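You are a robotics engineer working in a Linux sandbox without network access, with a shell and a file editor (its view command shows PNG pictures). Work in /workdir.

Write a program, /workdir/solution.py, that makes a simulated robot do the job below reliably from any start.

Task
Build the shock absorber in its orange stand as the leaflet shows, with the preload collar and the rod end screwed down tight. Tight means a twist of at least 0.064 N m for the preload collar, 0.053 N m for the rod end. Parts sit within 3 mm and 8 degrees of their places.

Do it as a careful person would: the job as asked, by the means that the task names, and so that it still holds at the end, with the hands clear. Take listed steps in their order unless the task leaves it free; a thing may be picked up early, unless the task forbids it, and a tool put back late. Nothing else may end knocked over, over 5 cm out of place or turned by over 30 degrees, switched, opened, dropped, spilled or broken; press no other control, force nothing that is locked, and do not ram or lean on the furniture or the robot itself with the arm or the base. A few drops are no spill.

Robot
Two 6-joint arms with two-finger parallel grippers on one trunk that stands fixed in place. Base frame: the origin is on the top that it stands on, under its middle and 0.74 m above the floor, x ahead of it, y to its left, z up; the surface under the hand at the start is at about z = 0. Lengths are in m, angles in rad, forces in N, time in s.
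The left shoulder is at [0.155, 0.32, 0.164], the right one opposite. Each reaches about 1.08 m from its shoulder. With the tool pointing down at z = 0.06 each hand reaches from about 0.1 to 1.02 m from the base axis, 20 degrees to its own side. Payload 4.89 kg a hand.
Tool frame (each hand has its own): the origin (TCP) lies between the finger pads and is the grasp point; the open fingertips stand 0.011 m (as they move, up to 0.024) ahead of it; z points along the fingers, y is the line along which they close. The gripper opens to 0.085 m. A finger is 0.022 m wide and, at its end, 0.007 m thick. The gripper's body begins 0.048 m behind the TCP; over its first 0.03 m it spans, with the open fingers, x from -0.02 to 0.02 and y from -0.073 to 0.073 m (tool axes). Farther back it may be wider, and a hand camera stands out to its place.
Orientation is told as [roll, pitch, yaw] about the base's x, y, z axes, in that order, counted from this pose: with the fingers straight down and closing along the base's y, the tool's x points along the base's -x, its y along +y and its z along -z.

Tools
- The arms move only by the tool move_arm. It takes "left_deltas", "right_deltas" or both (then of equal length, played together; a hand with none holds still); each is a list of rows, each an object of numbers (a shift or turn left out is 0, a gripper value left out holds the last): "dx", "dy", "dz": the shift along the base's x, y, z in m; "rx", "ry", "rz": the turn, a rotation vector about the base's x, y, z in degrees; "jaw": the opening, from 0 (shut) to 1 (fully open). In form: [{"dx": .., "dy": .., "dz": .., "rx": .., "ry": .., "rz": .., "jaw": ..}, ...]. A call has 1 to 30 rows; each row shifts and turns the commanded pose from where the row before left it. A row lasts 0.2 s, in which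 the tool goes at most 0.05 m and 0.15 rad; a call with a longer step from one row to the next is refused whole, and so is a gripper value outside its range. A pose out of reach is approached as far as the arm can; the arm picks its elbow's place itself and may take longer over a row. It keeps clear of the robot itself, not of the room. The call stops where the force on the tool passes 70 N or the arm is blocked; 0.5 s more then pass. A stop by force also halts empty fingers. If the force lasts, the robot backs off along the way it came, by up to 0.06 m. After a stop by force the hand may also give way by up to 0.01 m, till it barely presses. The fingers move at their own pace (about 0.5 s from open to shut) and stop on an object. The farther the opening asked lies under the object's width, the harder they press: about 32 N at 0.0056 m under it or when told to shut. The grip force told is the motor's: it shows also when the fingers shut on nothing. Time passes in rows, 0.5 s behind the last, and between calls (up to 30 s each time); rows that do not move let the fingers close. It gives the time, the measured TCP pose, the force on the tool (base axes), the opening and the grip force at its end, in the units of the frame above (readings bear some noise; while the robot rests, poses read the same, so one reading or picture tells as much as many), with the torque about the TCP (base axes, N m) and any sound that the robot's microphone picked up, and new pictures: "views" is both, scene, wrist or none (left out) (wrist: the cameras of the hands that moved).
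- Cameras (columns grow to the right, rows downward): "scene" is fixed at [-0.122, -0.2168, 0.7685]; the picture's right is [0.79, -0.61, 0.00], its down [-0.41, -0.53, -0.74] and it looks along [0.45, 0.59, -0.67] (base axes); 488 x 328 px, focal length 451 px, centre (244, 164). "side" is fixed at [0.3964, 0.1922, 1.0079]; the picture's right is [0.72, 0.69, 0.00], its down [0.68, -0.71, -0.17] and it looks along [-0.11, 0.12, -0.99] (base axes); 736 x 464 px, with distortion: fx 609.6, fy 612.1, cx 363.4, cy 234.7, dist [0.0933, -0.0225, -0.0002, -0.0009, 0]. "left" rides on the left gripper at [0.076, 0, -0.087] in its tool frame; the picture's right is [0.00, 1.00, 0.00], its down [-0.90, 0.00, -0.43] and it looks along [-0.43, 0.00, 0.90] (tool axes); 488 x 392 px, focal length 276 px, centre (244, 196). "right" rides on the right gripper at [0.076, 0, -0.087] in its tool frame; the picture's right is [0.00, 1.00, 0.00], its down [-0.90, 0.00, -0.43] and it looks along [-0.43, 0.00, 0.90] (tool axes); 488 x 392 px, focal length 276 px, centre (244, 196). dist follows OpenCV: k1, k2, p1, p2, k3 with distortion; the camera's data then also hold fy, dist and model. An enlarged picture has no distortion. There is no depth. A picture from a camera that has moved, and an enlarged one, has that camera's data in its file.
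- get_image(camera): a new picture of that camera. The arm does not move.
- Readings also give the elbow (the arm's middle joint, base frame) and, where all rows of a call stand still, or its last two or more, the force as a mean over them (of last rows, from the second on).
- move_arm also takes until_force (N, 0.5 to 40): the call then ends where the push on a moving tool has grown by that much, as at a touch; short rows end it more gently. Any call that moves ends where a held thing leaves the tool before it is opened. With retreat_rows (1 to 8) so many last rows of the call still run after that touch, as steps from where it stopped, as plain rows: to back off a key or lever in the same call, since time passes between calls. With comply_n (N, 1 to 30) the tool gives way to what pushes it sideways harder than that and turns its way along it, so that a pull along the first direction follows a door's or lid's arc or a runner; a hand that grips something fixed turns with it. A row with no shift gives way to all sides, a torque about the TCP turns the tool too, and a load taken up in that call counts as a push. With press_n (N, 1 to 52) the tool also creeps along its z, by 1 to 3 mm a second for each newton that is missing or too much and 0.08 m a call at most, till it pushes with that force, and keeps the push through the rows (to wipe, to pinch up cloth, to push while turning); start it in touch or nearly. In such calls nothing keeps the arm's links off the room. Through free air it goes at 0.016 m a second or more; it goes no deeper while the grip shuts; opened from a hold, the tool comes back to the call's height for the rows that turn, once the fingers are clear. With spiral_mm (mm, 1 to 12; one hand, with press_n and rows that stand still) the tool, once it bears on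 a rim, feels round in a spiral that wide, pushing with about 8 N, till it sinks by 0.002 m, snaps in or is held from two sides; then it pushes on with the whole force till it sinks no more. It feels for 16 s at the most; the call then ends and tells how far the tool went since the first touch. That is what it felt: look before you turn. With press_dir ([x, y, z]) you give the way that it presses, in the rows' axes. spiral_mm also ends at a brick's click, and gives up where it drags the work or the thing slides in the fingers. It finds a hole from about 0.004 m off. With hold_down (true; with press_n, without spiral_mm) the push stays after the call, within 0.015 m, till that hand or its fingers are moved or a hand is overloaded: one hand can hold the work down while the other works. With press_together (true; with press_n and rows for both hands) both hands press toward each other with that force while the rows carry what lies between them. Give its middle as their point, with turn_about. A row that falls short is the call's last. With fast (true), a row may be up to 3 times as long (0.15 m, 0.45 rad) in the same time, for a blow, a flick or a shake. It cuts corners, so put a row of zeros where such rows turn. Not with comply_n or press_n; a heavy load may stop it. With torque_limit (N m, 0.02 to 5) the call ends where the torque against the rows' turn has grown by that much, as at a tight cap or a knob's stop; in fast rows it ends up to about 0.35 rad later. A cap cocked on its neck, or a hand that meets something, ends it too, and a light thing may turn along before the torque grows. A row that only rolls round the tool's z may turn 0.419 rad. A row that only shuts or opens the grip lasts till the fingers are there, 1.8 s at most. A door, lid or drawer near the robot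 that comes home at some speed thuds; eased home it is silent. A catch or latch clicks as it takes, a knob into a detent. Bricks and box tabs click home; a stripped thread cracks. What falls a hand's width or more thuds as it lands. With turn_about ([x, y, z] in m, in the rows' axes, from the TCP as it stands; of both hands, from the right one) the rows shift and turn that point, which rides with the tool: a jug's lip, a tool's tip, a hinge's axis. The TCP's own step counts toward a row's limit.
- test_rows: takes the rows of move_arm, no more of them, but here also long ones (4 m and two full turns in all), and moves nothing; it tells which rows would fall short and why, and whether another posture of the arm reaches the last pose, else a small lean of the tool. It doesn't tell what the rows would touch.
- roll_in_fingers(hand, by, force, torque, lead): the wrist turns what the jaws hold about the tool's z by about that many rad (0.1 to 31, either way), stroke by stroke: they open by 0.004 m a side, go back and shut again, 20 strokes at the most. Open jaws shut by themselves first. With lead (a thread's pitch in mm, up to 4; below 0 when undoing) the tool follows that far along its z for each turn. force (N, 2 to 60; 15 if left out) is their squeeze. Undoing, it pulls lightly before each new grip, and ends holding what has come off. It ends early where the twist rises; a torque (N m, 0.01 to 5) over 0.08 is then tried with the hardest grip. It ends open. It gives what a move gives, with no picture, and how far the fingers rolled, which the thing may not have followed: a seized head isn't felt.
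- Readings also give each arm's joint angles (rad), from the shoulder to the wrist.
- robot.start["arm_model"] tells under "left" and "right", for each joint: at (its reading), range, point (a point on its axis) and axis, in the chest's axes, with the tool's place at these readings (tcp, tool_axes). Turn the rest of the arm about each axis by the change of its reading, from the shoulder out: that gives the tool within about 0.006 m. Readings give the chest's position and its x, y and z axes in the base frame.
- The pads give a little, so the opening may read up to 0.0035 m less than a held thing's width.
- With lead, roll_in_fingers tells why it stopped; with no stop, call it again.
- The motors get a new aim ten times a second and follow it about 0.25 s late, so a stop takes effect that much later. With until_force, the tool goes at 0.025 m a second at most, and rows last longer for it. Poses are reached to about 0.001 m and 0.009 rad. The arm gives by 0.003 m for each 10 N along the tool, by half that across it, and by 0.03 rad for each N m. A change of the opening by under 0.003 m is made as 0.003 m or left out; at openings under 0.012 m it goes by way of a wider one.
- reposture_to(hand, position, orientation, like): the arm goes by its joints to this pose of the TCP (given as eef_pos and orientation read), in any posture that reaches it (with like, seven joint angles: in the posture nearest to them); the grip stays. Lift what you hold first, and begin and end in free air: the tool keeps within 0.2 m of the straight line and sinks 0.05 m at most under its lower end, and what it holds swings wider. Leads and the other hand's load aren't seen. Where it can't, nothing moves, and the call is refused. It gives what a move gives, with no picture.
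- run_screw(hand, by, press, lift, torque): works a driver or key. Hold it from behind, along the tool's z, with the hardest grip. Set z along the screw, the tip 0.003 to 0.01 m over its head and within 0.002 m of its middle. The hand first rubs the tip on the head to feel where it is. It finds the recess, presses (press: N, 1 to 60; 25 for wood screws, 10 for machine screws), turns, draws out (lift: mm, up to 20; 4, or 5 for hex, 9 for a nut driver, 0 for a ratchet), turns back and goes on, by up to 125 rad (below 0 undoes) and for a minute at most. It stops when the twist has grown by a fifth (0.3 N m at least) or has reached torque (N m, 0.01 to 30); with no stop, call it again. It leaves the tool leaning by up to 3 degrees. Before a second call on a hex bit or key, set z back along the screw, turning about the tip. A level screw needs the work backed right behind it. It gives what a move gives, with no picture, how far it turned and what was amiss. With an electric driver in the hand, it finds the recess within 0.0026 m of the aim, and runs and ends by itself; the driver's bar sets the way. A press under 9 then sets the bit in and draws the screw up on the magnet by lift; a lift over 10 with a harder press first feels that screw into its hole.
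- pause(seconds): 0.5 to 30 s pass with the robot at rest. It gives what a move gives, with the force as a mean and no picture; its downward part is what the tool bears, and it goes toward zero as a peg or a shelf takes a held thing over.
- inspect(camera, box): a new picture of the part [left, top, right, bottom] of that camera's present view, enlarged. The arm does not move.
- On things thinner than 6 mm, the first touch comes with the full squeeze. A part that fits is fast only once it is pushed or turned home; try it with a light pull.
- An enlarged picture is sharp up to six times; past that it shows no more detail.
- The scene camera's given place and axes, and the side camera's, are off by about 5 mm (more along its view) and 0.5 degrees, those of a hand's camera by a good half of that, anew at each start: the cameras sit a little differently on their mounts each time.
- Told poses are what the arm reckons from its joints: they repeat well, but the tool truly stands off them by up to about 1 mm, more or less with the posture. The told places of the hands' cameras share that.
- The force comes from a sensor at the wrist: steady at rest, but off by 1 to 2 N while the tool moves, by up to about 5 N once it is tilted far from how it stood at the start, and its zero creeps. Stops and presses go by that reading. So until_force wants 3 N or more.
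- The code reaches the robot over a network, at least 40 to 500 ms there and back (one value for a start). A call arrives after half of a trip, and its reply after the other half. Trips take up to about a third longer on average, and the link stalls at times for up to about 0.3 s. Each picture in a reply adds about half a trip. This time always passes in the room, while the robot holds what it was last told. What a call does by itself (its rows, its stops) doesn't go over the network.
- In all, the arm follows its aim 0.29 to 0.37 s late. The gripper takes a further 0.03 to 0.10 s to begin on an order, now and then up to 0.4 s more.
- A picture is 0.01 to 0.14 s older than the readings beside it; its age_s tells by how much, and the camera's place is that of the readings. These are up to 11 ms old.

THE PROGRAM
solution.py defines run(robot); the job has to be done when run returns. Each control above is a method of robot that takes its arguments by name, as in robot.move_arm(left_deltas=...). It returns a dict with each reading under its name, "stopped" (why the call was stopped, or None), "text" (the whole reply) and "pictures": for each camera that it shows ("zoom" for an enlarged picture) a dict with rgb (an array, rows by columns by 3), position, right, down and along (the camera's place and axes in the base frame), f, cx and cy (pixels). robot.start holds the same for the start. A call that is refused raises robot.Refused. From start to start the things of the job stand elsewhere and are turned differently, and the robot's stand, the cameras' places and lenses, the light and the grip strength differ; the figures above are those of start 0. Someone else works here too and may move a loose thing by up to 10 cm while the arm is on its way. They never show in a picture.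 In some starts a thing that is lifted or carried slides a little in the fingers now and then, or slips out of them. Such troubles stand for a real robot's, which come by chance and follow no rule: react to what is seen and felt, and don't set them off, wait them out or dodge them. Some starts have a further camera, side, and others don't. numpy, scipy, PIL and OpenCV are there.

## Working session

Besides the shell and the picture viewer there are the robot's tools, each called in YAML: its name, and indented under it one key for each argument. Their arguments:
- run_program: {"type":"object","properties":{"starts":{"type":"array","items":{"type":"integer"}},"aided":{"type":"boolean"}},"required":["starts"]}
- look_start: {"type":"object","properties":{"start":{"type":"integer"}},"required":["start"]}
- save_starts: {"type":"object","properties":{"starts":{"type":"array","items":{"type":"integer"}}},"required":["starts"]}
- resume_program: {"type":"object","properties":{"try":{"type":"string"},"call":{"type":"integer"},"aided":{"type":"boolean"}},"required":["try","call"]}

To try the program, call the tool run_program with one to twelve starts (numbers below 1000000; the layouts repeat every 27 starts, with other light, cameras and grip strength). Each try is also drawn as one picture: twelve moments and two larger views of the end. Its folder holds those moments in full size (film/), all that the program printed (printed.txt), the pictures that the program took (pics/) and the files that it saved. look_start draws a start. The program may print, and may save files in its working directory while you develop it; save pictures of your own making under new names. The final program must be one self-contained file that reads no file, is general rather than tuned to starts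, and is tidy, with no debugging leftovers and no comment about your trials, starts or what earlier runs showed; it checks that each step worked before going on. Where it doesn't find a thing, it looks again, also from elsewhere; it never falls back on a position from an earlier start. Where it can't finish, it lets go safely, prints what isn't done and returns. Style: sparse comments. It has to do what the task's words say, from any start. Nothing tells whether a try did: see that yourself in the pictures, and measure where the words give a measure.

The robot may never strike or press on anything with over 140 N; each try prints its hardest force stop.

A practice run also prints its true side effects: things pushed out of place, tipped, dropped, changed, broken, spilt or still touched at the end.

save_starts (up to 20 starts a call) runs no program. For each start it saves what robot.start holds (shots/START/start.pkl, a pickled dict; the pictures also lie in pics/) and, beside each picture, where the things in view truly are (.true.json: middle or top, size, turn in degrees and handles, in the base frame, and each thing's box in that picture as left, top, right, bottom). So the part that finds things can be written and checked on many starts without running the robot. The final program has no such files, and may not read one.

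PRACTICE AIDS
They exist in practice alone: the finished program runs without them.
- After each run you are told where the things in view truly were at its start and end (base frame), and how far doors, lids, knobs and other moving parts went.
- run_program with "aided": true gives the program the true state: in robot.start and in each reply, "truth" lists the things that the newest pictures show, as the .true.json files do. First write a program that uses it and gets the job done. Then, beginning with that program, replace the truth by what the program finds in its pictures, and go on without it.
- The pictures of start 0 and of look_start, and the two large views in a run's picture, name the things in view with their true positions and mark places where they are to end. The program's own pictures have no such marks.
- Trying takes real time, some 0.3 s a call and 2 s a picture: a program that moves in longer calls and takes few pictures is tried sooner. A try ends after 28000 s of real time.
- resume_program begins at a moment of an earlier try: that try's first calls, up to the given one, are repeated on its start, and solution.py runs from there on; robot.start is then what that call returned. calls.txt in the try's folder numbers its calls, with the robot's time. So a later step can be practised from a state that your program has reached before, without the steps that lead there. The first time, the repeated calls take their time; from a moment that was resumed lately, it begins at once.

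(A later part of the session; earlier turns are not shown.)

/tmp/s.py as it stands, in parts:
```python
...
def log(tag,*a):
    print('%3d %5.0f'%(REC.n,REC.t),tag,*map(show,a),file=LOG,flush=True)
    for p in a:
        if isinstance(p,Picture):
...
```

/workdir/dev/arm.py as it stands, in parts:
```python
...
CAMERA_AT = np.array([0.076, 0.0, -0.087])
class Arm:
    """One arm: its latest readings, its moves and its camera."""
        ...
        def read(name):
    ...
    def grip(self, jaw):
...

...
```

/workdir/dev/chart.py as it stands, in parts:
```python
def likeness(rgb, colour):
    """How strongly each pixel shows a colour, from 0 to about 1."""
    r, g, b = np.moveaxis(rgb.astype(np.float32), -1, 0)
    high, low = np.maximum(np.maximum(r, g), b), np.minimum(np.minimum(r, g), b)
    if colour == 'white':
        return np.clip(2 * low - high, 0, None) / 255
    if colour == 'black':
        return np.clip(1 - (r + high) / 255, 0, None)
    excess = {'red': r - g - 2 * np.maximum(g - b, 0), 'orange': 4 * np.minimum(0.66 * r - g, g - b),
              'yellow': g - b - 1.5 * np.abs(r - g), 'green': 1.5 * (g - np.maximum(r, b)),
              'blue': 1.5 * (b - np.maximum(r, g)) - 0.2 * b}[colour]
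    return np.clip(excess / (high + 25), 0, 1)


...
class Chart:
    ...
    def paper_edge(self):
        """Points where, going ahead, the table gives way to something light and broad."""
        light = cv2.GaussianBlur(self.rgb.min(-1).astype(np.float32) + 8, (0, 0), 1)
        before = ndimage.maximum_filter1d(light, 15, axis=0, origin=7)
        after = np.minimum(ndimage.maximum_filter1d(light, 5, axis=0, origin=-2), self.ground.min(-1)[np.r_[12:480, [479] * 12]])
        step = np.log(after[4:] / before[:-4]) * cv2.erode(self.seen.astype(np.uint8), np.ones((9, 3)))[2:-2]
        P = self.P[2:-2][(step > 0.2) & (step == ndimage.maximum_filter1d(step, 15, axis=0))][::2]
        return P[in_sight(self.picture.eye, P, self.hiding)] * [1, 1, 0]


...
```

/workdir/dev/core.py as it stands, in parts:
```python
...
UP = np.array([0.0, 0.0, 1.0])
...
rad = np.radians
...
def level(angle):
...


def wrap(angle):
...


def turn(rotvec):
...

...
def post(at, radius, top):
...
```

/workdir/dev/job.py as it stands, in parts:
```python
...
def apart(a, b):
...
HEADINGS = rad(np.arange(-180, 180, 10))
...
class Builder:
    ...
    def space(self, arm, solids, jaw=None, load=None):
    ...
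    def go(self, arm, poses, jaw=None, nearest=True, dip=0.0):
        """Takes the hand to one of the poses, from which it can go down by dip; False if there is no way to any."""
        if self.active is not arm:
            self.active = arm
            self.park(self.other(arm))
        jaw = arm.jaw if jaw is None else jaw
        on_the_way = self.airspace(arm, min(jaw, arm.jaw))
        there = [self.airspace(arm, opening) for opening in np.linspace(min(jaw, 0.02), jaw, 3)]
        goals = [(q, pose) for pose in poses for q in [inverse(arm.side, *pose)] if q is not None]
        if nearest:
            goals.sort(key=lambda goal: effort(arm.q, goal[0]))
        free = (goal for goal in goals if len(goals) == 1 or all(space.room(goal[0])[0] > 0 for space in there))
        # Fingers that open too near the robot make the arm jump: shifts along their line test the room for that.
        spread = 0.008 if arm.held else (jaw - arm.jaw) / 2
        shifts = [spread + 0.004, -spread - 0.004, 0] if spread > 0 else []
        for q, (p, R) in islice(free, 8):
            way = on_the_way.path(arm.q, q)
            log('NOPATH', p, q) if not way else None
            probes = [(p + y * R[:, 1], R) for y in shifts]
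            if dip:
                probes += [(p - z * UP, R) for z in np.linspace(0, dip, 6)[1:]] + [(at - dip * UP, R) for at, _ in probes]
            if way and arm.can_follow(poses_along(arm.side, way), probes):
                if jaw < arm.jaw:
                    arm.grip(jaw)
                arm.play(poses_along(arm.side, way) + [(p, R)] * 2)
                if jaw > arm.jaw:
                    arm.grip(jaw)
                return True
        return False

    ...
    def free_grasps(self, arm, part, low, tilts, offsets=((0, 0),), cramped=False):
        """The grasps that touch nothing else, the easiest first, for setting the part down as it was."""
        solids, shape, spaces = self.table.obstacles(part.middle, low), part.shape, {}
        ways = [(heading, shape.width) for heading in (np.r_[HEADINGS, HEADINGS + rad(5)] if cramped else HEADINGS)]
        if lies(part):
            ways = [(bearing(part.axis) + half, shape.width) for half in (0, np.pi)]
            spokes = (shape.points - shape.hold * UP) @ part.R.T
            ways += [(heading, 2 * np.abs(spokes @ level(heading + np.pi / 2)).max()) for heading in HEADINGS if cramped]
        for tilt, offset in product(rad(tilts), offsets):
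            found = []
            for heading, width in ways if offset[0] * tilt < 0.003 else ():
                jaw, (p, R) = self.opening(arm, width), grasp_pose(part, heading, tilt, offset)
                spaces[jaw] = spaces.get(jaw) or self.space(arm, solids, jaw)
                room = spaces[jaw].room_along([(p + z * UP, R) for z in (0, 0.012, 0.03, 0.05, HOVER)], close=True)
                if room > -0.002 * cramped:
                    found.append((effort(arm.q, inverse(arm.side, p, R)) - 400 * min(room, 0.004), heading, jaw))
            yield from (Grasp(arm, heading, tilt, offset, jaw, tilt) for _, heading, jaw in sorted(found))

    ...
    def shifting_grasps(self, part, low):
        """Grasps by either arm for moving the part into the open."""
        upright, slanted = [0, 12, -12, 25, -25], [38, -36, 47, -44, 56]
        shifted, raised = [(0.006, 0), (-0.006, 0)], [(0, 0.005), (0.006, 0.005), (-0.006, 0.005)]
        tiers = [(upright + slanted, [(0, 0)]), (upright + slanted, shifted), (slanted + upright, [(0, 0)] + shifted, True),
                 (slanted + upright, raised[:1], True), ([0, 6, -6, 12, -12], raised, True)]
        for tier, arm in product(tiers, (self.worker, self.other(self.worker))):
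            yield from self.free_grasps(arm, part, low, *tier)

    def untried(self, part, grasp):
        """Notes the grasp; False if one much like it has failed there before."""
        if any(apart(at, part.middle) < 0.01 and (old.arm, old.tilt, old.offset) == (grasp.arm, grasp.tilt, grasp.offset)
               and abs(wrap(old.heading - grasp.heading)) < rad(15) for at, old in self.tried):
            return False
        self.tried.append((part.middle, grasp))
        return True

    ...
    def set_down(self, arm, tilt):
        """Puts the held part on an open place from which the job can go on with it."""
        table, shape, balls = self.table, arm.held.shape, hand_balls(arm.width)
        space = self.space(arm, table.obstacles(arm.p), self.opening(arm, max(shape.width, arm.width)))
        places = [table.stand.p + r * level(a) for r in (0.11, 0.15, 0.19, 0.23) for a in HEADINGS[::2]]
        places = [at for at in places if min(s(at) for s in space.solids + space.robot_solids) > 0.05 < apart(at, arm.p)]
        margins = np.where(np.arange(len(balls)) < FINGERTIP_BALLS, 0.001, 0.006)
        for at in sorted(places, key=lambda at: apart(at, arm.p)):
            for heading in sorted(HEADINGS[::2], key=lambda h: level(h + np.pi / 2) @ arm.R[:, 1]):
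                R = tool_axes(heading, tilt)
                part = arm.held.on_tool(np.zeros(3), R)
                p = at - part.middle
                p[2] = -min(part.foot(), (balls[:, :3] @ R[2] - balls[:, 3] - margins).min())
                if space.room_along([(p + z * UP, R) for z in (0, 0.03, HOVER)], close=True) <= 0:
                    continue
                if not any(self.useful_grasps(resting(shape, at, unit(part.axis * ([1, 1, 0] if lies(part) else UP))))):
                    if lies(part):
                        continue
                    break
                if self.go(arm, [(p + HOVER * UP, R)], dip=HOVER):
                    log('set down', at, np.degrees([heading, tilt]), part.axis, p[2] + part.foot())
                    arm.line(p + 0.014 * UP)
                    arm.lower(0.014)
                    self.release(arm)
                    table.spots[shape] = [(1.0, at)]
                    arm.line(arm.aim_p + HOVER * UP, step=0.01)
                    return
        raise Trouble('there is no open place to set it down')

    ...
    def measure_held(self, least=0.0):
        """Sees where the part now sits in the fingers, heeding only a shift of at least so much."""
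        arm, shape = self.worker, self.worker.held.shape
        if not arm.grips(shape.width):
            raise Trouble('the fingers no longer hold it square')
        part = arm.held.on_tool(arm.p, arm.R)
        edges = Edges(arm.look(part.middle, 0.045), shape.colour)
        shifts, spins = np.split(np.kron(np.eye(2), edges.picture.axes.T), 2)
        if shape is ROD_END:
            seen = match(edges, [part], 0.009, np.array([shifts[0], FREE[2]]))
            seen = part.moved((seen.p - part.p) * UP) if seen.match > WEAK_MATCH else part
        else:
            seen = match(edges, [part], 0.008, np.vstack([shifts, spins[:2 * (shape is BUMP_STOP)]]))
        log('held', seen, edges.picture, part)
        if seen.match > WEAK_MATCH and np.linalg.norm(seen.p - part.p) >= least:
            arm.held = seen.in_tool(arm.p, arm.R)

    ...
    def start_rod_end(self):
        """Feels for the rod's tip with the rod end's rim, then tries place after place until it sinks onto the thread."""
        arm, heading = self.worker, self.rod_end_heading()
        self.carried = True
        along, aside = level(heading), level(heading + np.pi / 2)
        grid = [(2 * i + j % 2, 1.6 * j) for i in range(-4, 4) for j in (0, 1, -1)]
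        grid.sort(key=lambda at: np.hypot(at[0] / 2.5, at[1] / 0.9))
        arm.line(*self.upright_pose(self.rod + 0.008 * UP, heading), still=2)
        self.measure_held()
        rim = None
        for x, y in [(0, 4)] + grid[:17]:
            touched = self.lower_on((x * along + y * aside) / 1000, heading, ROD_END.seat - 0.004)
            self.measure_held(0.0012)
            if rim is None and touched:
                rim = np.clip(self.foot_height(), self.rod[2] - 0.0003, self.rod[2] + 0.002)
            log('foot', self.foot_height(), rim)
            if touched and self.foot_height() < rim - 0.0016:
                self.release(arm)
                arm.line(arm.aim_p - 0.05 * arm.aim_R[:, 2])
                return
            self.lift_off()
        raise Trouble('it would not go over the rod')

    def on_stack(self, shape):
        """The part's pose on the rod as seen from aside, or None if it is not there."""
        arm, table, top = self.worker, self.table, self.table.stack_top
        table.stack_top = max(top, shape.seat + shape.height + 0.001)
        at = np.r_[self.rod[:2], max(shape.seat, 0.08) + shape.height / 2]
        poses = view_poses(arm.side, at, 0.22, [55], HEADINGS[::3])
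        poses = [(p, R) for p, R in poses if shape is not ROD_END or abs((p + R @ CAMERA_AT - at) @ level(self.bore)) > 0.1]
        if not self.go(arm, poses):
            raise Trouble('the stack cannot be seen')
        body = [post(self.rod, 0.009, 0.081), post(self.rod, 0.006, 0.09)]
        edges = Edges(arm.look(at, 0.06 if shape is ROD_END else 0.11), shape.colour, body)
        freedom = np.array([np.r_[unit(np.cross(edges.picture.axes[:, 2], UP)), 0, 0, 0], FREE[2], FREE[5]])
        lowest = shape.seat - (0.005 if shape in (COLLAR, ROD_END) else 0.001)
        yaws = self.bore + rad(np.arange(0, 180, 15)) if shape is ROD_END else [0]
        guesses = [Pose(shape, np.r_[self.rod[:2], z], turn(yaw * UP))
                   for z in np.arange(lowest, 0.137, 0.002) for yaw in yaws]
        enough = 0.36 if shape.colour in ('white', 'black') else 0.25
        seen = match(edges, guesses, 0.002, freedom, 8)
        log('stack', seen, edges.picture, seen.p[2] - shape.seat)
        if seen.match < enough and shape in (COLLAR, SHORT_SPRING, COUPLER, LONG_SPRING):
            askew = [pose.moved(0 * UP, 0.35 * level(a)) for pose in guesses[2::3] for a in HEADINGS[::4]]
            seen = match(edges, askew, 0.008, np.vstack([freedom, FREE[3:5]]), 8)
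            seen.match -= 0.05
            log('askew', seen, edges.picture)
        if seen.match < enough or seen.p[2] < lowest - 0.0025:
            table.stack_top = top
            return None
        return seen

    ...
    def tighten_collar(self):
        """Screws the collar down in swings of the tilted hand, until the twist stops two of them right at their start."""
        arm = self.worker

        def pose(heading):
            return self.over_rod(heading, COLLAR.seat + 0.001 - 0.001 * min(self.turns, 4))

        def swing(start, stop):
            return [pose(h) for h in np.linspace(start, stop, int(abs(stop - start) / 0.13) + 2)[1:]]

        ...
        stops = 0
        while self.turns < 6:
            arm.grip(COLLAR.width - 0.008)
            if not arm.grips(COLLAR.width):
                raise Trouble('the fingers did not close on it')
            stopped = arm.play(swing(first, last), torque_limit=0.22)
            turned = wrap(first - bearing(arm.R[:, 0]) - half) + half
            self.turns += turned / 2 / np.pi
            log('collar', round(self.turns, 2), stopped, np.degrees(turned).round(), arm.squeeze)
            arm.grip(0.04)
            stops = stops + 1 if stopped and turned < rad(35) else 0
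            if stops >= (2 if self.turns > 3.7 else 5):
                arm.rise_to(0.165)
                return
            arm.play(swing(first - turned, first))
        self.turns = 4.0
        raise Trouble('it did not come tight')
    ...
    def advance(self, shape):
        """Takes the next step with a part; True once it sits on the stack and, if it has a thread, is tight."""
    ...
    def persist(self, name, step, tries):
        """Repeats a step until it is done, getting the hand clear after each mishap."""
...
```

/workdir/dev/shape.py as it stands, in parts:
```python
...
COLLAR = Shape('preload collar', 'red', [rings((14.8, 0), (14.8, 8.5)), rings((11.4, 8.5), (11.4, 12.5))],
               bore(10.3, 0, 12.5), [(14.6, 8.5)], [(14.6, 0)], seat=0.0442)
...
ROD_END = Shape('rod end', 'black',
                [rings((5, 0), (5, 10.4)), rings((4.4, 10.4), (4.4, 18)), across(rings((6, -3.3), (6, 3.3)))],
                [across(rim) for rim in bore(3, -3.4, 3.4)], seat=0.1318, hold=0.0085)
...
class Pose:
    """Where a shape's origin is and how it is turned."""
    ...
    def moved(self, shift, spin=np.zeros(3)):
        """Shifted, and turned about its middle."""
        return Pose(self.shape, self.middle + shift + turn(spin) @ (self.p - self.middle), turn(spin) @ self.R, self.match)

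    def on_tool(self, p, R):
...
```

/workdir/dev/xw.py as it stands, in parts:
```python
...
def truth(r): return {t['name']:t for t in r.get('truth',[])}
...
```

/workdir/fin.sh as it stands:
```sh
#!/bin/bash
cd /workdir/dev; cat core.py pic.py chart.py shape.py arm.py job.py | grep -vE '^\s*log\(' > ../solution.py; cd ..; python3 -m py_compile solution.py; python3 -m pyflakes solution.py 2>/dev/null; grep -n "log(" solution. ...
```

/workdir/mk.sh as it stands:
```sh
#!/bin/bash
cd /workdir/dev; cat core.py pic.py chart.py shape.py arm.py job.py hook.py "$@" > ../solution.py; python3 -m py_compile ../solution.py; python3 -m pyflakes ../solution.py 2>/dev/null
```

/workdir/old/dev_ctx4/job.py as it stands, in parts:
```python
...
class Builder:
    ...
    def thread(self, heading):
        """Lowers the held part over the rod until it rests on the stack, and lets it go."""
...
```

```bash
cd /workdir && python3 - <<'E'
def sub(f,*pairs):
    s=open('dev/'+f).read()
    for a,b in pairs:
        assert s.count(a)==1,(f,a,s.count(a))
        s=s.replace(a,b)
    open('dev/'+f,'w').write(s)
sub('chart.py',
("""        if colour == 'white':
            return np.clip(ratio.min(-1), 0, 1) * np.clip(1 - 4 * np.ptp(self.rgb, axis=-1) / (self.rgb.max(-1) + 8.0), 0, 1)
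        if colour == 'black':
            return np.clip(-ratio[..., 0], 0, 1) * (np.ptp(self.rgb, axis=-1) < 0.45 * self.rgb.max(-1) + 8)
""","""        spread, high = np.ptp(self.rgb, axis=-1), self.rgb.max(-1)
        if colour == 'white':
            return np.clip(ratio.min(-1), 0, 1) * np.clip(1 - 4.0 * spread / (high + 8.0), 0, 1)
        if colour == 'black':
            return np.clip(-ratio[..., 0], 0, 1) * (spread < 0.45 * high + 8)
"""),
("""        after = np.minimum(ndimage.maximum_filter1d(light, 5, axis=0, origin=-2), self.ground.min(-1)[np.r_[12:480, [479] * 12]])
""","""        beyond = self.ground.min(-1)[np.r_[12:480, [479] * 12]]
        after = np.minimum(ndimage.maximum_filter1d(light, 5, axis=0, origin=-2), beyond)
"""))
sub('shape.py',
("""        return Pose(self.shape, self.middle + shift + turn(spin) @ (self.p - self.middle), turn(spin) @ self.R, self.match)
""","""        R = turn(spin)
        return Pose(self.shape, self.middle + shift + R @ (self.p - self.middle), R @ self.R, self.match)
"""))
sub('job.py',
("""                probes += [(p - z * UP, R) for z in np.linspace(0, dip, 6)[1:]] + [(at - dip * UP, R) for at, _ in probes]
""","""                descent = [(p - z * UP, R) for z in np.linspace(0, dip, 6)[1:]]
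                probes += descent + [(at - dip * UP, R) for at, _ in probes]
"""),
("""            ways += [(heading, 2 * np.abs(spokes @ level(heading + np.pi / 2)).max()) for heading in HEADINGS if cramped]
""","""            ways += [(h, 2 * np.abs(spokes @ level(h + np.pi / 2)).max()) for h in HEADINGS if cramped]
"""),
("""        tiers = [(upright + slanted, [(0, 0)]), (upright + slanted, shifted), (slanted + upright, [(0, 0)] + shifted, True),
                 (slanted + upright, raised[:1], True), ([0, 6, -6, 12, -12], raised, True)]
""","""        tiers = [(upright + slanted, [(0, 0)]), (upright + slanted, shifted),
                 (slanted + upright, [(0, 0)] + shifted, True), (slanted + upright, raised[:1], True),
                 ([0, 6, -6, 12, -12], raised, True)]
"""),
("""        if any(apart(at, part.middle) < 0.01 and (old.arm, old.tilt, old.offset) == (grasp.arm, grasp.tilt, grasp.offset)
               and abs(wrap(old.heading - grasp.heading)) < rad(15) for at, old in self.tried):
            return False
""","""        for at, old in self.tried:
            alike = (old.arm, old.tilt, old.offset) == (grasp.arm, grasp.tilt, grasp.offset)
            if alike and apart(at, part.middle) < 0.01 and abs(wrap(old.heading - grasp.heading)) < rad(15):
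                return False
"""),
("""        places = [at for at in places if min(s(at) for s in space.solids + space.robot_solids) > 0.05 < apart(at, arm.p)]
""","""        taken = space.solids + space.robot_solids + [post(arm.p, 0, 1)]
        places = [at for at in places if min(solid(at) for solid in taken) > 0.05]
"""),
('''"""Feels for the rod's tip with the rod end's rim, then tries place after place until it sinks onto the thread."""''',
 '''"""Feels for the rod's tip with the rod end's rim, then tries place after place until it sinks on."""'''),
("""        poses = [(p, R) for p, R in poses if shape is not ROD_END or abs((p + R @ CAMERA_AT - at) @ level(self.bore)) > 0.1]
""","""        if shape is ROD_END:
            poses = [(p, R) for p, R in poses if abs((p + R @ CAMERA_AT - at) @ level(self.bore)) > 0.1]
"""),
('''"""Screws the collar down in swings of the tilted hand, until the twist stops two of them right at their start."""''',
 '''"""Screws the collar down in swings of the tilted hand, until the twist stops two right at their start."""'''))
E
python3 - <<'E'
import numpy as np
a=np.array([[70]],np.uint8); print(4*a, 4.0*a)
E
./fin.sh; cp -r dev old/dev_049
```

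```text
[[24]] [[280.]]
 1568  9368 75799 solution.py
```

run_program:
  starts: [100,101,102,103,104,105,106,107,108,109,110,111]

```text
start 100: the program ran to its end; ended at 874 s after 515 calls; force stops 0; side effects: none; picture: runs/049_start100/film.png
truly, at the start (base frame, m): short spring middle [0.385, 0.329, 0.009], turned 66.0 degrees; spring coupler middle [0.206, 0.142, 0.007], turned 5.0 degrees; bump stop middle [0.363, -0.022, 0.007], turned 153.0 degrees; long spring middle [0.308, 0.347, 0.023], turned -80.0 degrees; spring seat middle [0.247, 0.262, 0.006], turned 104.0 degrees; preload collar middle [0.351, 0.227, 0.006], turned -93.0 degrees; rod end middle [0.338, 0.436, 0.005], turned -149.0 degrees; peg stand middle [0.36, 0.08, 0.009], turned -90.0 degrees; shock body middle [0.3, 0.27, 0.075], turned -90.0 degrees; leaflet middle [0.596, 0.338, 0.133], turned -98.0 degrees; gearbox cover middle [0.375, -0.178, 0.016], turned -87.0 degrees
truly, at the end (base frame, m): short spring middle [0.3, 0.27, 0.058], turned 70.0 degrees; spring coupler middle [0.3, 0.27, 0.07], turned -61.0 degrees; bump stop middle [0.3, 0.27, 0.099], turned 79.0 degrees; long spring middle [0.3, 0.27, 0.096], turned -117.0 degrees; spring seat middle [0.3, 0.27, 0.121], turned -161.0 degrees; preload collar middle [0.3, 0.27, 0.046], turned -101.0 degrees; rod end middle [0.3, 0.27, 0.141], turned -90.0 degrees
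rod end: it would not go over the rod
The shock absorber is built.

start 101: the program ran to its end; ended at 833 s after 447 calls; force stops 0; side effects: none; picture: runs/049_start101/film.png
truly, at the start (base frame, m): short spring middle [0.206, 0.444, 0.009], turned 43.0 degrees; spring coupler middle [0.291, 0.389, 0.007], turned 24.0 degrees; bump stop middle [0.234, 0.388, 0.007], turned -69.0 degrees; long spring middle [0.394, 0.417, 0.023], turned -71.0 degrees; spring seat middle [0.324, 0.204, 0.006], turned -118.0 degrees; preload collar middle [0.359, 0.295, 0.006], turned 113.0 degrees; rod end middle [0.259, 0.071, 0.005], turned -125.0 degrees; leaflet middle [0.548, 0.412, 0.133], turned -90.0 degrees; peg stand middle [0.31, 0.13, 0.009], turned -90.0 degrees; gearbox cover middle [0.325, -0.128, 0.016], turned -87.0 degrees; skate bearing middle [0.226, -0.088, 0.017], turned -90.0 degrees; shock body middle [0.25, 0.32, 0.075], turned -90.0 degrees; skate bearing middle [0.226, -0.13, 0.017], turned -90.0 degrees
truly, at the end (base frame, m): short spring middle [0.25, 0.32, 0.058], turned 15.0 degrees; spring coupler middle [0.25, 0.32, 0.07], turned 7.0 degrees; bump stop middle [0.25, 0.32, 0.099], turned -84.0 degrees; long spring middle [0.249, 0.32, 0.096], turned -49.0 degrees; spring seat middle [0.25, 0.32, 0.121], turned -147.0 degrees; preload collar middle [0.25, 0.32, 0.046], turned 121.0 degrees; rod end middle [0.25, 0.32, 0.141], turned 91.0 degrees
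rod end: the fingers did not close on it
The shock absorber is built.

start 102: the program ran to its end; ended at 722 s after 355 calls; force stops 0; side effects: none; picture: runs/049_start102/film.png
truly, at the start (base frame, m): short spring middle [0.326, -0.264, 0.009], turned 126.0 degrees; spring coupler middle [0.428, 0.03, 0.007], turned -120.0 degrees; bump stop middle [0.387, -0.052, 0.007], turned 80.0 degrees; long spring middle [0.277, 0.071, 0.023], turned 88.0 degrees; spring seat middle [0.185, -0.109, 0.006], turned -75.0 degrees; preload collar middle [0.272, -0.281, 0.006], turned -83.0 degrees; rod end middle [0.355, -0.175, 0.005], turned -13.0 degrees; shock body middle [0.3, -0.13, 0.075], turned -90.0 degrees; gearbox cover middle [0.375, -0.578, 0.016], turned -87.0 degrees; leaflet middle [0.607, -0.011, 0.133], turned -95.0 degrees; skate bearing middle [0.276, -0.538, 0.017], turned -90.0 degrees; skate bearing middle [0.276, -0.58, 0.017], turned -90.0 degrees; skate bearing middle [0.276, -0.622, 0.017], turned -90.0 degrees; bearing rack middle [0.255, -0.58, 0.009], turned -90.0 degrees; peg stand middle [0.36, -0.32, 0.009], turned -90.0 degrees; leaflet middle [0.619, -0.82, 0.133], turned -90.0 degrees
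truly, at the end (base frame, m): short spring middle [0.3, -0.13, 0.058], turned 3.0 degrees; spring coupler middle [0.301, -0.13, 0.07], turned -113.0 degrees; bump stop middle [0.3, -0.13, 0.099], turned 66.0 degrees; long spring middle [0.301, -0.13, 0.096], turned 63.0 degrees; spring seat middle [0.3, -0.13, 0.121], turned -72.0 degrees; preload collar middle [0.3, -0.13, 0.046], turned -135.0 degrees; rod end middle [0.3, -0.13, 0.141], turned -90.0 degrees
The shock absorber is built.

start 103: the program ran to its end; ended at 742 s after 374 calls; force stops 0; side effects: none; picture: runs/049_start103/film.png
truly, at the start (base frame, m): short spring middle [0.244, 0.136, 0.009], turned 18.0 degrees; spring coupler middle [0.23, 0.23, 0.007], turned -130.0 degrees; bump stop middle [0.237, 0.05, 0.007], turned 168.0 degrees; long spring middle [0.204, 0.35, 0.023], turned 162.0 degrees; spring seat middle [0.442, 0.11, 0.006], turned -79.0 degrees; preload collar middle [0.364, 0.153, 0.006], turned 179.0 degrees; rod end middle [0.192, -0.016, 0.005], turned 98.0 degrees; leaflet middle [0.59, 0.362, 0.133], turned -92.0 degrees; peg stand middle [0.36, -0.02, 0.009], turned -90.0 degrees; gearbox cover middle [0.375, -0.278, 0.016], turned -87.0 degrees; shock body middle [0.3, 0.17, 0.075], turned -90.0 degrees
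truly, at the end (base frame, m): short spring middle [0.3, 0.17, 0.058], turned -71.0 degrees; spring coupler middle [0.3, 0.17, 0.07], turned -116.0 degrees; bump stop middle [0.3, 0.17, 0.099], turned -171.0 degrees; long spring middle [0.3, 0.17, 0.096], turned -159.0 degrees; spring seat middle [0.3, 0.17, 0.121], turned -128.0 degrees; preload collar middle [0.3, 0.17, 0.046], turned 170.0 degrees; rod end middle [0.3, 0.17, 0.141], turned -90.0 degrees
preload collar: the fingers did not close on it
The shock absorber is built.

start 104: the program ran to its end; ended at 783 s after 380 calls; force stops 0; side effects: none; picture: runs/049_start104/film.png
truly, at the start (base frame, m): short spring middle [0.373, -0.01, 0.009], turned 148.0 degrees; spring coupler middle [0.215, 0.318, 0.007], turned 168.0 degrees; bump stop middle [0.252, 0.254, 0.007], turned -168.0 degrees; long spring middle [0.185, 0.467, 0.023], turned 172.0 degrees; spring seat middle [0.288, 0.037, 0.006], turned 113.0 degrees; preload collar middle [0.352, 0.342, 0.006], turned -5.0 degrees; rod end middle [0.377, 0.259, 0.005], turned 42.0 degrees; peg stand middle [0.36, 0.08, 0.009], turned -90.0 degrees; gearbox cover middle [0.375, -0.178, 0.016], turned -87.0 degrees; skate bearing middle [0.276, -0.138, 0.017], turned -90.0 degrees; skate bearing middle [0.234, -0.138, 0.017], turned -90.0 degrees; skate bearing middle [0.276, -0.18, 0.017], turned -90.0 degrees; skate bearing middle [0.234, -0.18, 0.017], turned -90.0 degrees; bearing rack middle [0.255, -0.18, 0.009], turned -90.0 degrees; skate bearing middle [0.276, -0.222, 0.017], turned -90.0 degrees; shock body middle [0.3, 0.27, 0.075], turned -90.0 degrees
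truly, at the end (base frame, m): short spring middle [0.3, 0.27, 0.058], turned 73.0 degrees; spring coupler middle [0.3, 0.27, 0.07], turned -108.0 degrees; bump stop middle [0.3, 0.27, 0.099], turned -28.0 degrees; long spring middle [0.3, 0.27, 0.096], turned 155.0 degrees; spring seat middle [0.3, 0.27, 0.121], turned 57.0 degrees; preload collar middle [0.3, 0.27, 0.046], turned -13.0 degrees; rod end middle [0.3, 0.27, 0.141], turned -90.0 degrees
The shock absorber is built.

start 105: the program ran to its end; ended at 764 s after 406 calls; force stops 0; side effects: none; picture: runs/049_start105/film.png
truly, at the start (base frame, m): short spring middle [0.215, 0.121, 0.009], turned 94.0 degrees; spring coupler middle [0.098, 0.244, 0.007], turned -52.0 degrees; bump stop middle [0.164, 0.285, 0.007], turned -145.0 degrees; long spring middle [0.171, 0.202, 0.023], turned 77.0 degrees; spring seat middle [0.177, 0.333, 0.006], turned 69.0 degrees; preload collar middle [0.306, 0.434, 0.006], turned -103.0 degrees; rod end middle [0.209, 0.259, 0.005], turned 27.0 degrees; leaflet middle [0.553, 0.359, 0.133], turned -83.0 degrees; gearbox cover middle [0.325, -0.128, 0.016], turned -87.0 degrees; peg stand middle [0.31, 0.13, 0.009], turned -90.0 degrees; skate bearing middle [0.226, -0.088, 0.017], turned -90.0 degrees; skate bearing middle [0.226, -0.13, 0.017], turned -90.0 degrees; skate bearing middle [0.184, -0.088, 0.017], turned -90.0 degrees; skate bearing middle [0.226, -0.172, 0.017], turned -90.0 degrees; bearing rack middle [0.205, -0.13, 0.009], turned -90.0 degrees
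truly, at the end (base frame, m): short spring middle [0.25, 0.319, 0.058], turned -76.0 degrees; spring coupler middle [0.25, 0.32, 0.07], turned -83.0 degrees; bump stop middle [0.25, 0.32, 0.099], turned -115.0 degrees; long spring middle [0.25, 0.32, 0.096], turned 27.0 degrees; spring seat middle [0.25, 0.32, 0.121], turned 26.0 degrees; preload collar middle [0.25, 0.32, 0.046], turned -76.0 degrees; rod end middle [0.25, 0.32, 0.141], turned 90.0 degrees
The shock absorber is built.

start 106: the program ran to its end; ended at 793 s after 432 calls; force stops 0; side effects: none; picture: runs/049_start106/film.png
truly, at the start (base frame, m): short spring middle [0.247, 0.095, 0.009], turned 138.0 degrees; spring coupler middle [0.345, 0.5, 0.007], turned 137.0 degrees; bump stop middle [0.378, 0.283, 0.007], turned -165.0 degrees; long spring middle [0.164, 0.303, 0.023], turned -164.0 degrees; spring seat middle [0.308, 0.091, 0.006], turned 70.0 degrees; preload collar middle [0.418, 0.469, 0.006], turned 68.0 degrees; rod end middle [0.423, 0.215, 0.005], turned 146.0 degrees; leaflet middle [0.559, 0.466, 0.133], turned -91.0 degrees; shock body middle [0.25, 0.37, 0.075], turned -90.0 degrees; gearbox cover middle [0.325, -0.078, 0.016], turned -87.0 degrees; skate bearing middle [0.226, -0.038, 0.017], turned -90.0 degrees; peg stand middle [0.31, 0.18, 0.009], turned -90.0 degrees; skate bearing middle [0.226, -0.08, 0.017], turned -90.0 degrees; skate bearing middle [0.184, -0.038, 0.017], turned -90.0 degrees; skate bearing middle [0.226, -0.122, 0.017], turned -90.0 degrees; skate bearing middle [0.184, -0.08, 0.017], turned -90.0 degrees
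truly, at the end (base frame, m): short spring middle [0.25, 0.37, 0.058], turned 44.0 degrees; spring coupler middle [0.25, 0.37, 0.07], turned 162.0 degrees; bump stop middle [0.25, 0.37, 0.099], turned -34.0 degrees; long spring middle [0.25, 0.37, 0.096], turned 171.0 degrees; spring seat middle [0.25, 0.37, 0.121], turned -15.0 degrees; preload collar middle [0.25, 0.37, 0.046], turned 115.0 degrees; rod end middle [0.25, 0.37, 0.141], turned 90.0 degrees
short spring: the fingers did not close on it
The shock absorber is built.

start 107: the program ran to its end; ended at 820 s after 418 calls; force stops 0; side effects: none; picture: runs/049_start107/film.png
truly, at the start (base frame, m): short spring middle [0.416, 0.28, 0.009], turned -141.0 degrees; spring coupler middle [0.3, 0.242, 0.007], turned -29.0 degrees; bump stop middle [0.338, 0.504, 0.007], turned 25.0 degrees; long spring middle [0.24, 0.285, 0.023], turned -2.0 degrees; spring seat middle [0.317, 0.075, 0.006], turned -82.0 degrees; preload collar middle [0.389, 0.348, 0.006], turned -102.0 degrees; rod end middle [0.325, 0.435, 0.005], turned 11.0 degrees; peg stand middle [0.36, 0.13, 0.009], turned -90.0 degrees; gearbox cover middle [0.375, -0.128, 0.016], turned -87.0 degrees; skate bearing middle [0.276, -0.088, 0.017], turned -90.0 degrees; skate bearing middle [0.234, -0.088, 0.017], turned -90.0 degrees; skate bearing middle [0.276, -0.13, 0.017], turned -90.0 degrees; skate bearing middle [0.234, -0.13, 0.017], turned -90.0 degrees; shock body middle [0.3, 0.32, 0.075], turned -90.0 degrees; bearing rack middle [0.255, -0.13, 0.009], turned -90.0 degrees; skate bearing middle [0.276, -0.172, 0.017], turned -90.0 degrees
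truly, at the end (base frame, m): short spring middle [0.3, 0.32, 0.058], turned 44.0 degrees; spring coupler middle [0.3, 0.32, 0.07], turned -54.0 degrees; bump stop middle [0.3, 0.32, 0.099], turned 43.0 degrees; long spring middle [0.299, 0.32, 0.096], turned -36.0 degrees; spring seat middle [0.3, 0.32, 0.121], turned -158.0 degrees; preload collar middle [0.3, 0.32, 0.046], turned -80.0 degrees; rod end middle [0.3, 0.32, 0.141], turned 91.0 degrees
The shock absorber is built.

start 108: the program ran to its end; ended at 1601 s after 842 calls; force stops 0; side effects: none; picture: runs/049_start108/film.png
truly, at the start (base frame, m): short spring middle [0.317, 0.192, 0.009], turned -175.0 degrees; spring coupler middle [0.089, 0.308, 0.007], turned 67.0 degrees; bump stop middle [0.159, 0.261, 0.007], turned -45.0 degrees; long spring middle [0.368, 0.243, 0.023], turned 59.0 degrees; spring seat middle [0.329, 0.316, 0.006], turned -58.0 degrees; preload collar middle [0.2, 0.343, 0.006], turned -35.0 degrees; rod end middle [0.389, 0.289, 0.005], turned 120.0 degrees; leaflet middle [0.545, 0.451, 0.133], turned -84.0 degrees; peg stand middle [0.31, 0.13, 0.009], turned -90.0 degrees; gearbox cover middle [0.325, -0.128, 0.016], turned -87.0 degrees
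truly, at the end (base frame, m): short spring middle [0.25, 0.32, 0.058], turned -110.0 degrees; spring coupler middle [0.25, 0.32, 0.07], turned 69.0 degrees; bump stop middle [0.25, 0.32, 0.099], turned -53.0 degrees; long spring middle [0.25, 0.32, 0.096], turned 52.0 degrees; spring seat middle [0.25, 0.32, 0.121], turned -65.0 degrees; preload collar middle [0.25, 0.32, 0.046], turned -72.0 degrees; rod end middle [0.25, 0.32, 0.141], turned 91.0 degrees
preload collar: it did not come tight
preload collar: it did not come tight
preload collar: it did not come tight
preload collar: it did not come tight
preload collar: it did not come tight
preload collar: it did not come tight
bump stop: it slipped out of the fingers
bump stop: the fingers did not close on it
The shock absorber is built.

start 109: the program ran to its end; ended at 815 s after 447 calls; force stops 0; side effects: none; picture: runs/049_start109/film.png
truly, at the start (base frame, m): short spring middle [0.204, 0.198, 0.009], turned -9.0 degrees; spring coupler middle [0.191, 0.343, 0.007], turned 35.0 degrees; bump stop middle [0.094, 0.249, 0.007], turned -74.0 degrees; long spring middle [0.376, 0.332, 0.023], turned 156.0 degrees; spring seat middle [0.172, 0.046, 0.006], turned -1.0 degrees; preload collar middle [0.245, 0.111, 0.006], turned 142.0 degrees; rod end middle [0.306, 0.353, 0.005], turned 64.0 degrees; peg stand middle [0.31, 0.08, 0.009], turned -90.0 degrees; shock body middle [0.25, 0.27, 0.075], turned -90.0 degrees; gearbox cover middle [0.325, -0.178, 0.016], turned -87.0 degrees; skate bearing middle [0.226, -0.138, 0.017], turned -90.0 degrees; skate bearing middle [0.184, -0.138, 0.017], turned -90.0 degrees; skate bearing middle [0.226, -0.18, 0.017], turned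 -90.0 degrees
truly, at the end (base frame, m): short spring middle [0.25, 0.27, 0.058], turned -12.0 degrees; spring coupler middle [0.249, 0.27, 0.07], turned -29.0 degrees; bump stop middle [0.25, 0.27, 0.099], turned -17.0 degrees; long spring middle [0.249, 0.269, 0.096], turned -170.0 degrees; spring seat middle [0.25, 0.27, 0.121], turned -73.0 degrees; preload collar middle [0.25, 0.27, 0.046], turned 85.0 degrees; rod end middle [0.25, 0.27, 0.141], turned 90.0 degrees
bump stop: it slipped out of the fingers
The shock absorber is built.

start 110: the program ran to its end; ended at 749 s after 415 calls; force stops 0; side effects: none; picture: runs/049_start110/film.png
truly, at the start (base frame, m): short spring middle [0.412, -0.295, 0.009], turned -180.0 degrees; spring coupler middle [0.21, -0.1, 0.007], turned 160.0 degrees; bump stop middle [0.243, -0.208, 0.007], turned 27.0 degrees; long spring middle [0.261, 0.084, 0.023], turned 160.0 degrees; spring seat middle [0.094, -0.065, 0.006], turned 105.0 degrees; preload collar middle [0.358, -0.157, 0.006], turned -23.0 degrees; rod end middle [0.306, -0.282, 0.005], turned -32.0 degrees; gearbox cover middle [0.375, -0.578, 0.016], turned -87.0 degrees; skate bearing middle [0.276, -0.538, 0.017], turned -90.0 degrees; leaflet middle [0.595, -0.08, 0.133], turned -98.0 degrees; skate bearing middle [0.276, -0.58, 0.017], turned -90.0 degrees; peg stand middle [0.36, -0.32, 0.009], turned -90.0 degrees; skate bearing middle [0.276, -0.622, 0.017], turned -90.0 degrees; skate bearing middle [0.234, -0.538, 0.017], turned -90.0 degrees; bearing rack middle [0.255, -0.58, 0.009], turned -90.0 degrees; skate bearing middle [0.234, -0.58, 0.017], turned -90.0 degrees
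truly, at the end (base frame, m): short spring middle [0.3, -0.13, 0.058], turned 68.0 degrees; spring coupler middle [0.3, -0.13, 0.07], turned -154.0 degrees; bump stop middle [0.3, -0.13, 0.099], turned 12.0 degrees; long spring middle [0.299, -0.13, 0.096], turned 135.0 degrees; spring seat middle [0.3, -0.13, 0.121], turned 111.0 degrees; preload collar middle [0.3, -0.13, 0.046], turned -56.0 degrees; rod end middle [0.3, -0.13, 0.141], turned -90.0 degrees
The shock absorber is built.

start 111: the program ran to its end; ended at 730 s after 391 calls; force stops 0; side effects: none; picture: runs/049_start111/film.png
truly, at the start (base frame, m): short spring middle [0.374, 0.23, 0.009], turned -121.0 degrees; spring coupler middle [0.452, 0.263, 0.007], turned 108.0 degrees; bump stop middle [0.271, 0.219, 0.007], turned 48.0 degrees; long spring middle [0.186, 0.126, 0.023], turned -132.0 degrees; spring seat middle [0.415, 0.083, 0.006], turned 102.0 degrees; preload collar middle [0.297, 0.474, 0.006], turned -66.0 degrees; rod end middle [0.256, 0.35, 0.005], turned 48.0 degrees; peg stand middle [0.36, 0.08, 0.009], turned -90.0 degrees; shock body middle [0.3, 0.27, 0.075], turned -90.0 degrees; skate bearing middle [0.276, -0.138, 0.017], turned -90.0 degrees; gearbox cover middle [0.375, -0.178, 0.016], turned -87.0 degrees; skate bearing middle [0.234, -0.138, 0.017], turned -90.0 degrees; skate bearing middle [0.276, -0.18, 0.017], turned -90.0 degrees; skate bearing middle [0.234, -0.18, 0.017], turned -90.0 degrees; bearing rack middle [0.255, -0.18, 0.009], turned -90.0 degrees; skate bearing middle [0.276, -0.222, 0.017], turned -90.0 degrees
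truly, at the end (base frame, m): short spring middle [0.3, 0.27, 0.058], turned -169.0 degrees; spring coupler middle [0.3, 0.269, 0.07], turned 111.0 degrees; bump stop middle [0.3, 0.27, 0.099], turned 101.0 degrees; long spring middle [0.3, 0.27, 0.096], turned 160.0 degrees; spring seat middle [0.3, 0.27, 0.121], turned 53.0 degrees; preload collar middle [0.3, 0.27, 0.046], turned -74.0 degrees; rod end middle [0.3, 0.27, 0.141], turned -90.0 degrees
The shock absorber is built.
```

```bash
cd /workdir && ls runs/049_start108 | head; ls runs/049_start108/pics | wc -l; sed -n 60,135p runs/049_start108/calls.txt | cut -c1-220
```

```text
calls.txt
film
film.png
pics
printed.txt
solution.py
186
60 75.9 s move_arm
61 76.0 s test_rows
62 77.9 s move_arm
63 78.0 s get_image
64 78.5 s inspect
65 78.9 s test_rows
66 85.3 s move_arm
67 85.4 s inspect
68 86.4 s move_arm
69 88.1 s move_arm
70 89.2 s move_arm
71 91.7 s move_arm
72 92.7 s move_arm
73 94.2 s move_arm
74 94.3 s test_rows
75 96.4 s move_arm
76 97.7 s move_arm
77 97.7 s inspect
78 99.1 s move_arm
79 100.2 s move_arm
80 106.9 s move_arm
81 111.8 s move_arm
82 112.9 s move_arm
83 114.6 s move_arm
84 114.7 s test_rows
85 119.0 s move_arm
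86 119.0 s inspect
87 119.4 s test_rows
88 123.1 s move_arm
89 123.9 s move_arm
90 124.0 s test_rows
91 128.9 s move_arm
92 129.9 s move_arm
93 133.2 s move_arm
94 134.3 s move_arm
95 137.6 s move_arm
96 138.7 s move_arm
97 142.0 s move_arm
98 143.0 s move_arm
99 146.3 s move_arm
100 147.4 s move_arm
101 150.7 s move_arm
102 152.2 s move_arm
103 155.5 s move_arm
104 156.5 s move_arm
105 159.8 s move_arm
106 161.1 s move_arm
107 164.4 s move_arm
108 165.5 s move_arm
109 168.8 s move_arm
110 169.8 s move_arm
111 173.1 s move_arm
112 174.2 s move_arm
113 177.5 s move_arm
114 178.6 s move_arm
115 182.0 s move_arm
116 183.0 s move_arm
117 186.3 s move_arm
118 187.4 s move_arm
119 190.8 s move_arm
120 191.9 s move_arm
121 195.2 s move_arm
122 196.2 s move_arm
123 199.5 s move_arm
124 200.6 s move_arm
125 203.9 s move_arm
126 205.0 s move_arm
127 208.3 s move_arm
128 209.3 s move_arm
129 212.6 s move_arm
130 213.7 s move_arm
131 217.0 s move_arm
132 218.5 s move_arm
133 221.8 s move_arm
134 222.8 s move_arm
135 226.1 s move_arm
```

View /workdir/runs/049_start108/film.png

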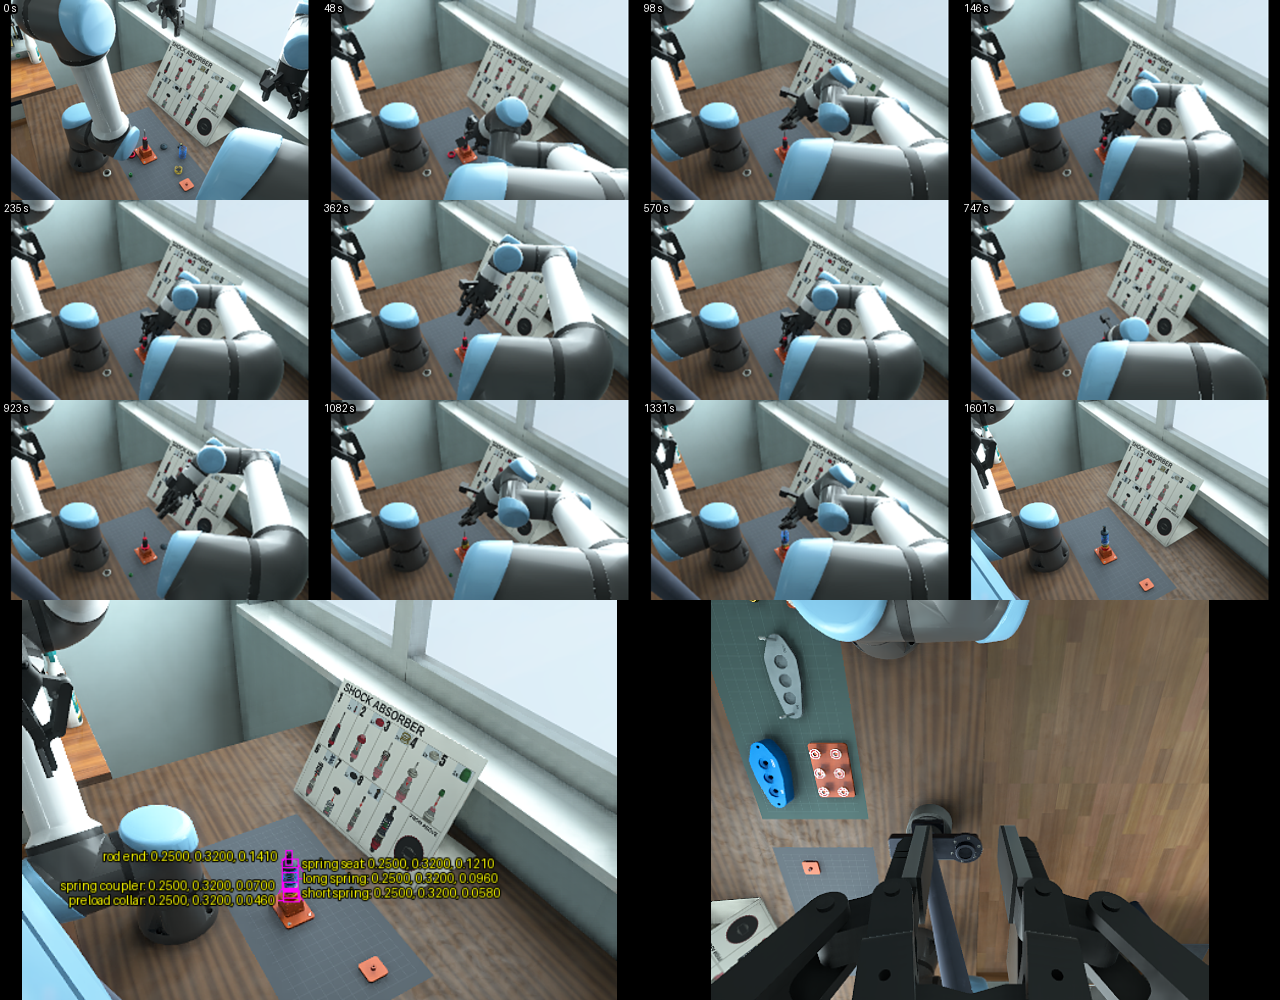

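```bash
cd /workdir && python3 - <<'E'
s=open('dev/job.py').read()
s=s.replace("log('collar', round(self.turns, 2), stopped, np.degrees(turned).round(), arm.squeeze)","log('collar', round(self.turns, 2), stopped, np.degrees(turned).round(), arm.squeeze, arm.width, arm.moment, arm.force)")
open('dev/job.py','w').write(s)
E
cat > dev/e26.py <<'E'
def experiment(robot):
    b=Builder(robot); grip=Arm.grip
    def g(self,jaw):
        grip(self,jaw)
        if getattr(b,'turns',0)>3 and jaw==0.04:
            robot.get_image(camera=self.side); t=REC.truth['preload collar']; log('true',t['centre'],t['yaw'],self.moment,self.force)
    Arm.grip=g
    b.persist('stand', b.prepare, 3)
    try: b.persist('collar', lambda: b.advance(COLLAR), 3)
    except Trouble as t: print(t)
E
./mk.sh e26.py
```

```text
(no output)
```

run_program:
  starts: [108]
  aided: true

```text
start 108: the program ran to its end; ended at 367 s after 217 calls; force stops 0; side effects: none; picture: runs/050_start108/film.png
truly, at the start (base frame, m): short spring middle [0.317, 0.192, 0.009], turned -175.0 degrees; spring coupler middle [0.089, 0.308, 0.007], turned 67.0 degrees; bump stop middle [0.159, 0.261, 0.007], turned -45.0 degrees; long spring middle [0.368, 0.243, 0.023], turned 59.0 degrees; spring seat middle [0.329, 0.316, 0.006], turned -58.0 degrees; preload collar middle [0.2, 0.343, 0.006], turned -35.0 degrees; rod end middle [0.389, 0.289, 0.005], turned 120.0 degrees; leaflet middle [0.545, 0.451, 0.133], turned -84.0 degrees; peg stand middle [0.31, 0.13, 0.009], turned -90.0 degrees; gearbox cover middle [0.325, -0.128, 0.016], turned -87.0 degrees
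truly, at the end (base frame, m): short spring middle [0.317, 0.192, 0.009], turned -175.0 degrees; spring coupler middle [0.089, 0.308, 0.007], turned 67.0 degrees; bump stop middle [0.159, 0.261, 0.007], turned -45.0 degrees; long spring middle [0.368, 0.243, 0.023], turned 59.0 degrees; spring seat middle [0.329, 0.316, 0.006], turned -58.0 degrees; preload collar middle [0.25, 0.32, 0.047], turned -72.0 degrees; rod end middle [0.389, 0.289, 0.005], turned 120.0 degrees; shock body middle [0.25, 0.32, 0.075], turned -92.0 degrees; peg stand middle [0.31, 0.13, 0.009], turned -90.0 degrees; leaflet middle [0.545, 0.451, 0.133], turned -84.0 degrees; skate bearing middle [0.226, -0.088, 0.017], turned -90.0 degrees; skate bearing middle [0.184, -0.088, 0.017], turned -90.0 degrees; gearbox cover middle [0.325, -0.128, 0.016], turned -87.0 degrees; skate bearing middle [0.226, -0.13, 0.017], turned -90.0 degrees; bearing rack middle [0.205, -0.13, 0.009], turned -90.0 degrees; skate bearing middle [0.184, -0.13, 0.017], turned -90.0 degrees
calls 217 t 367.4 cpu 8
```

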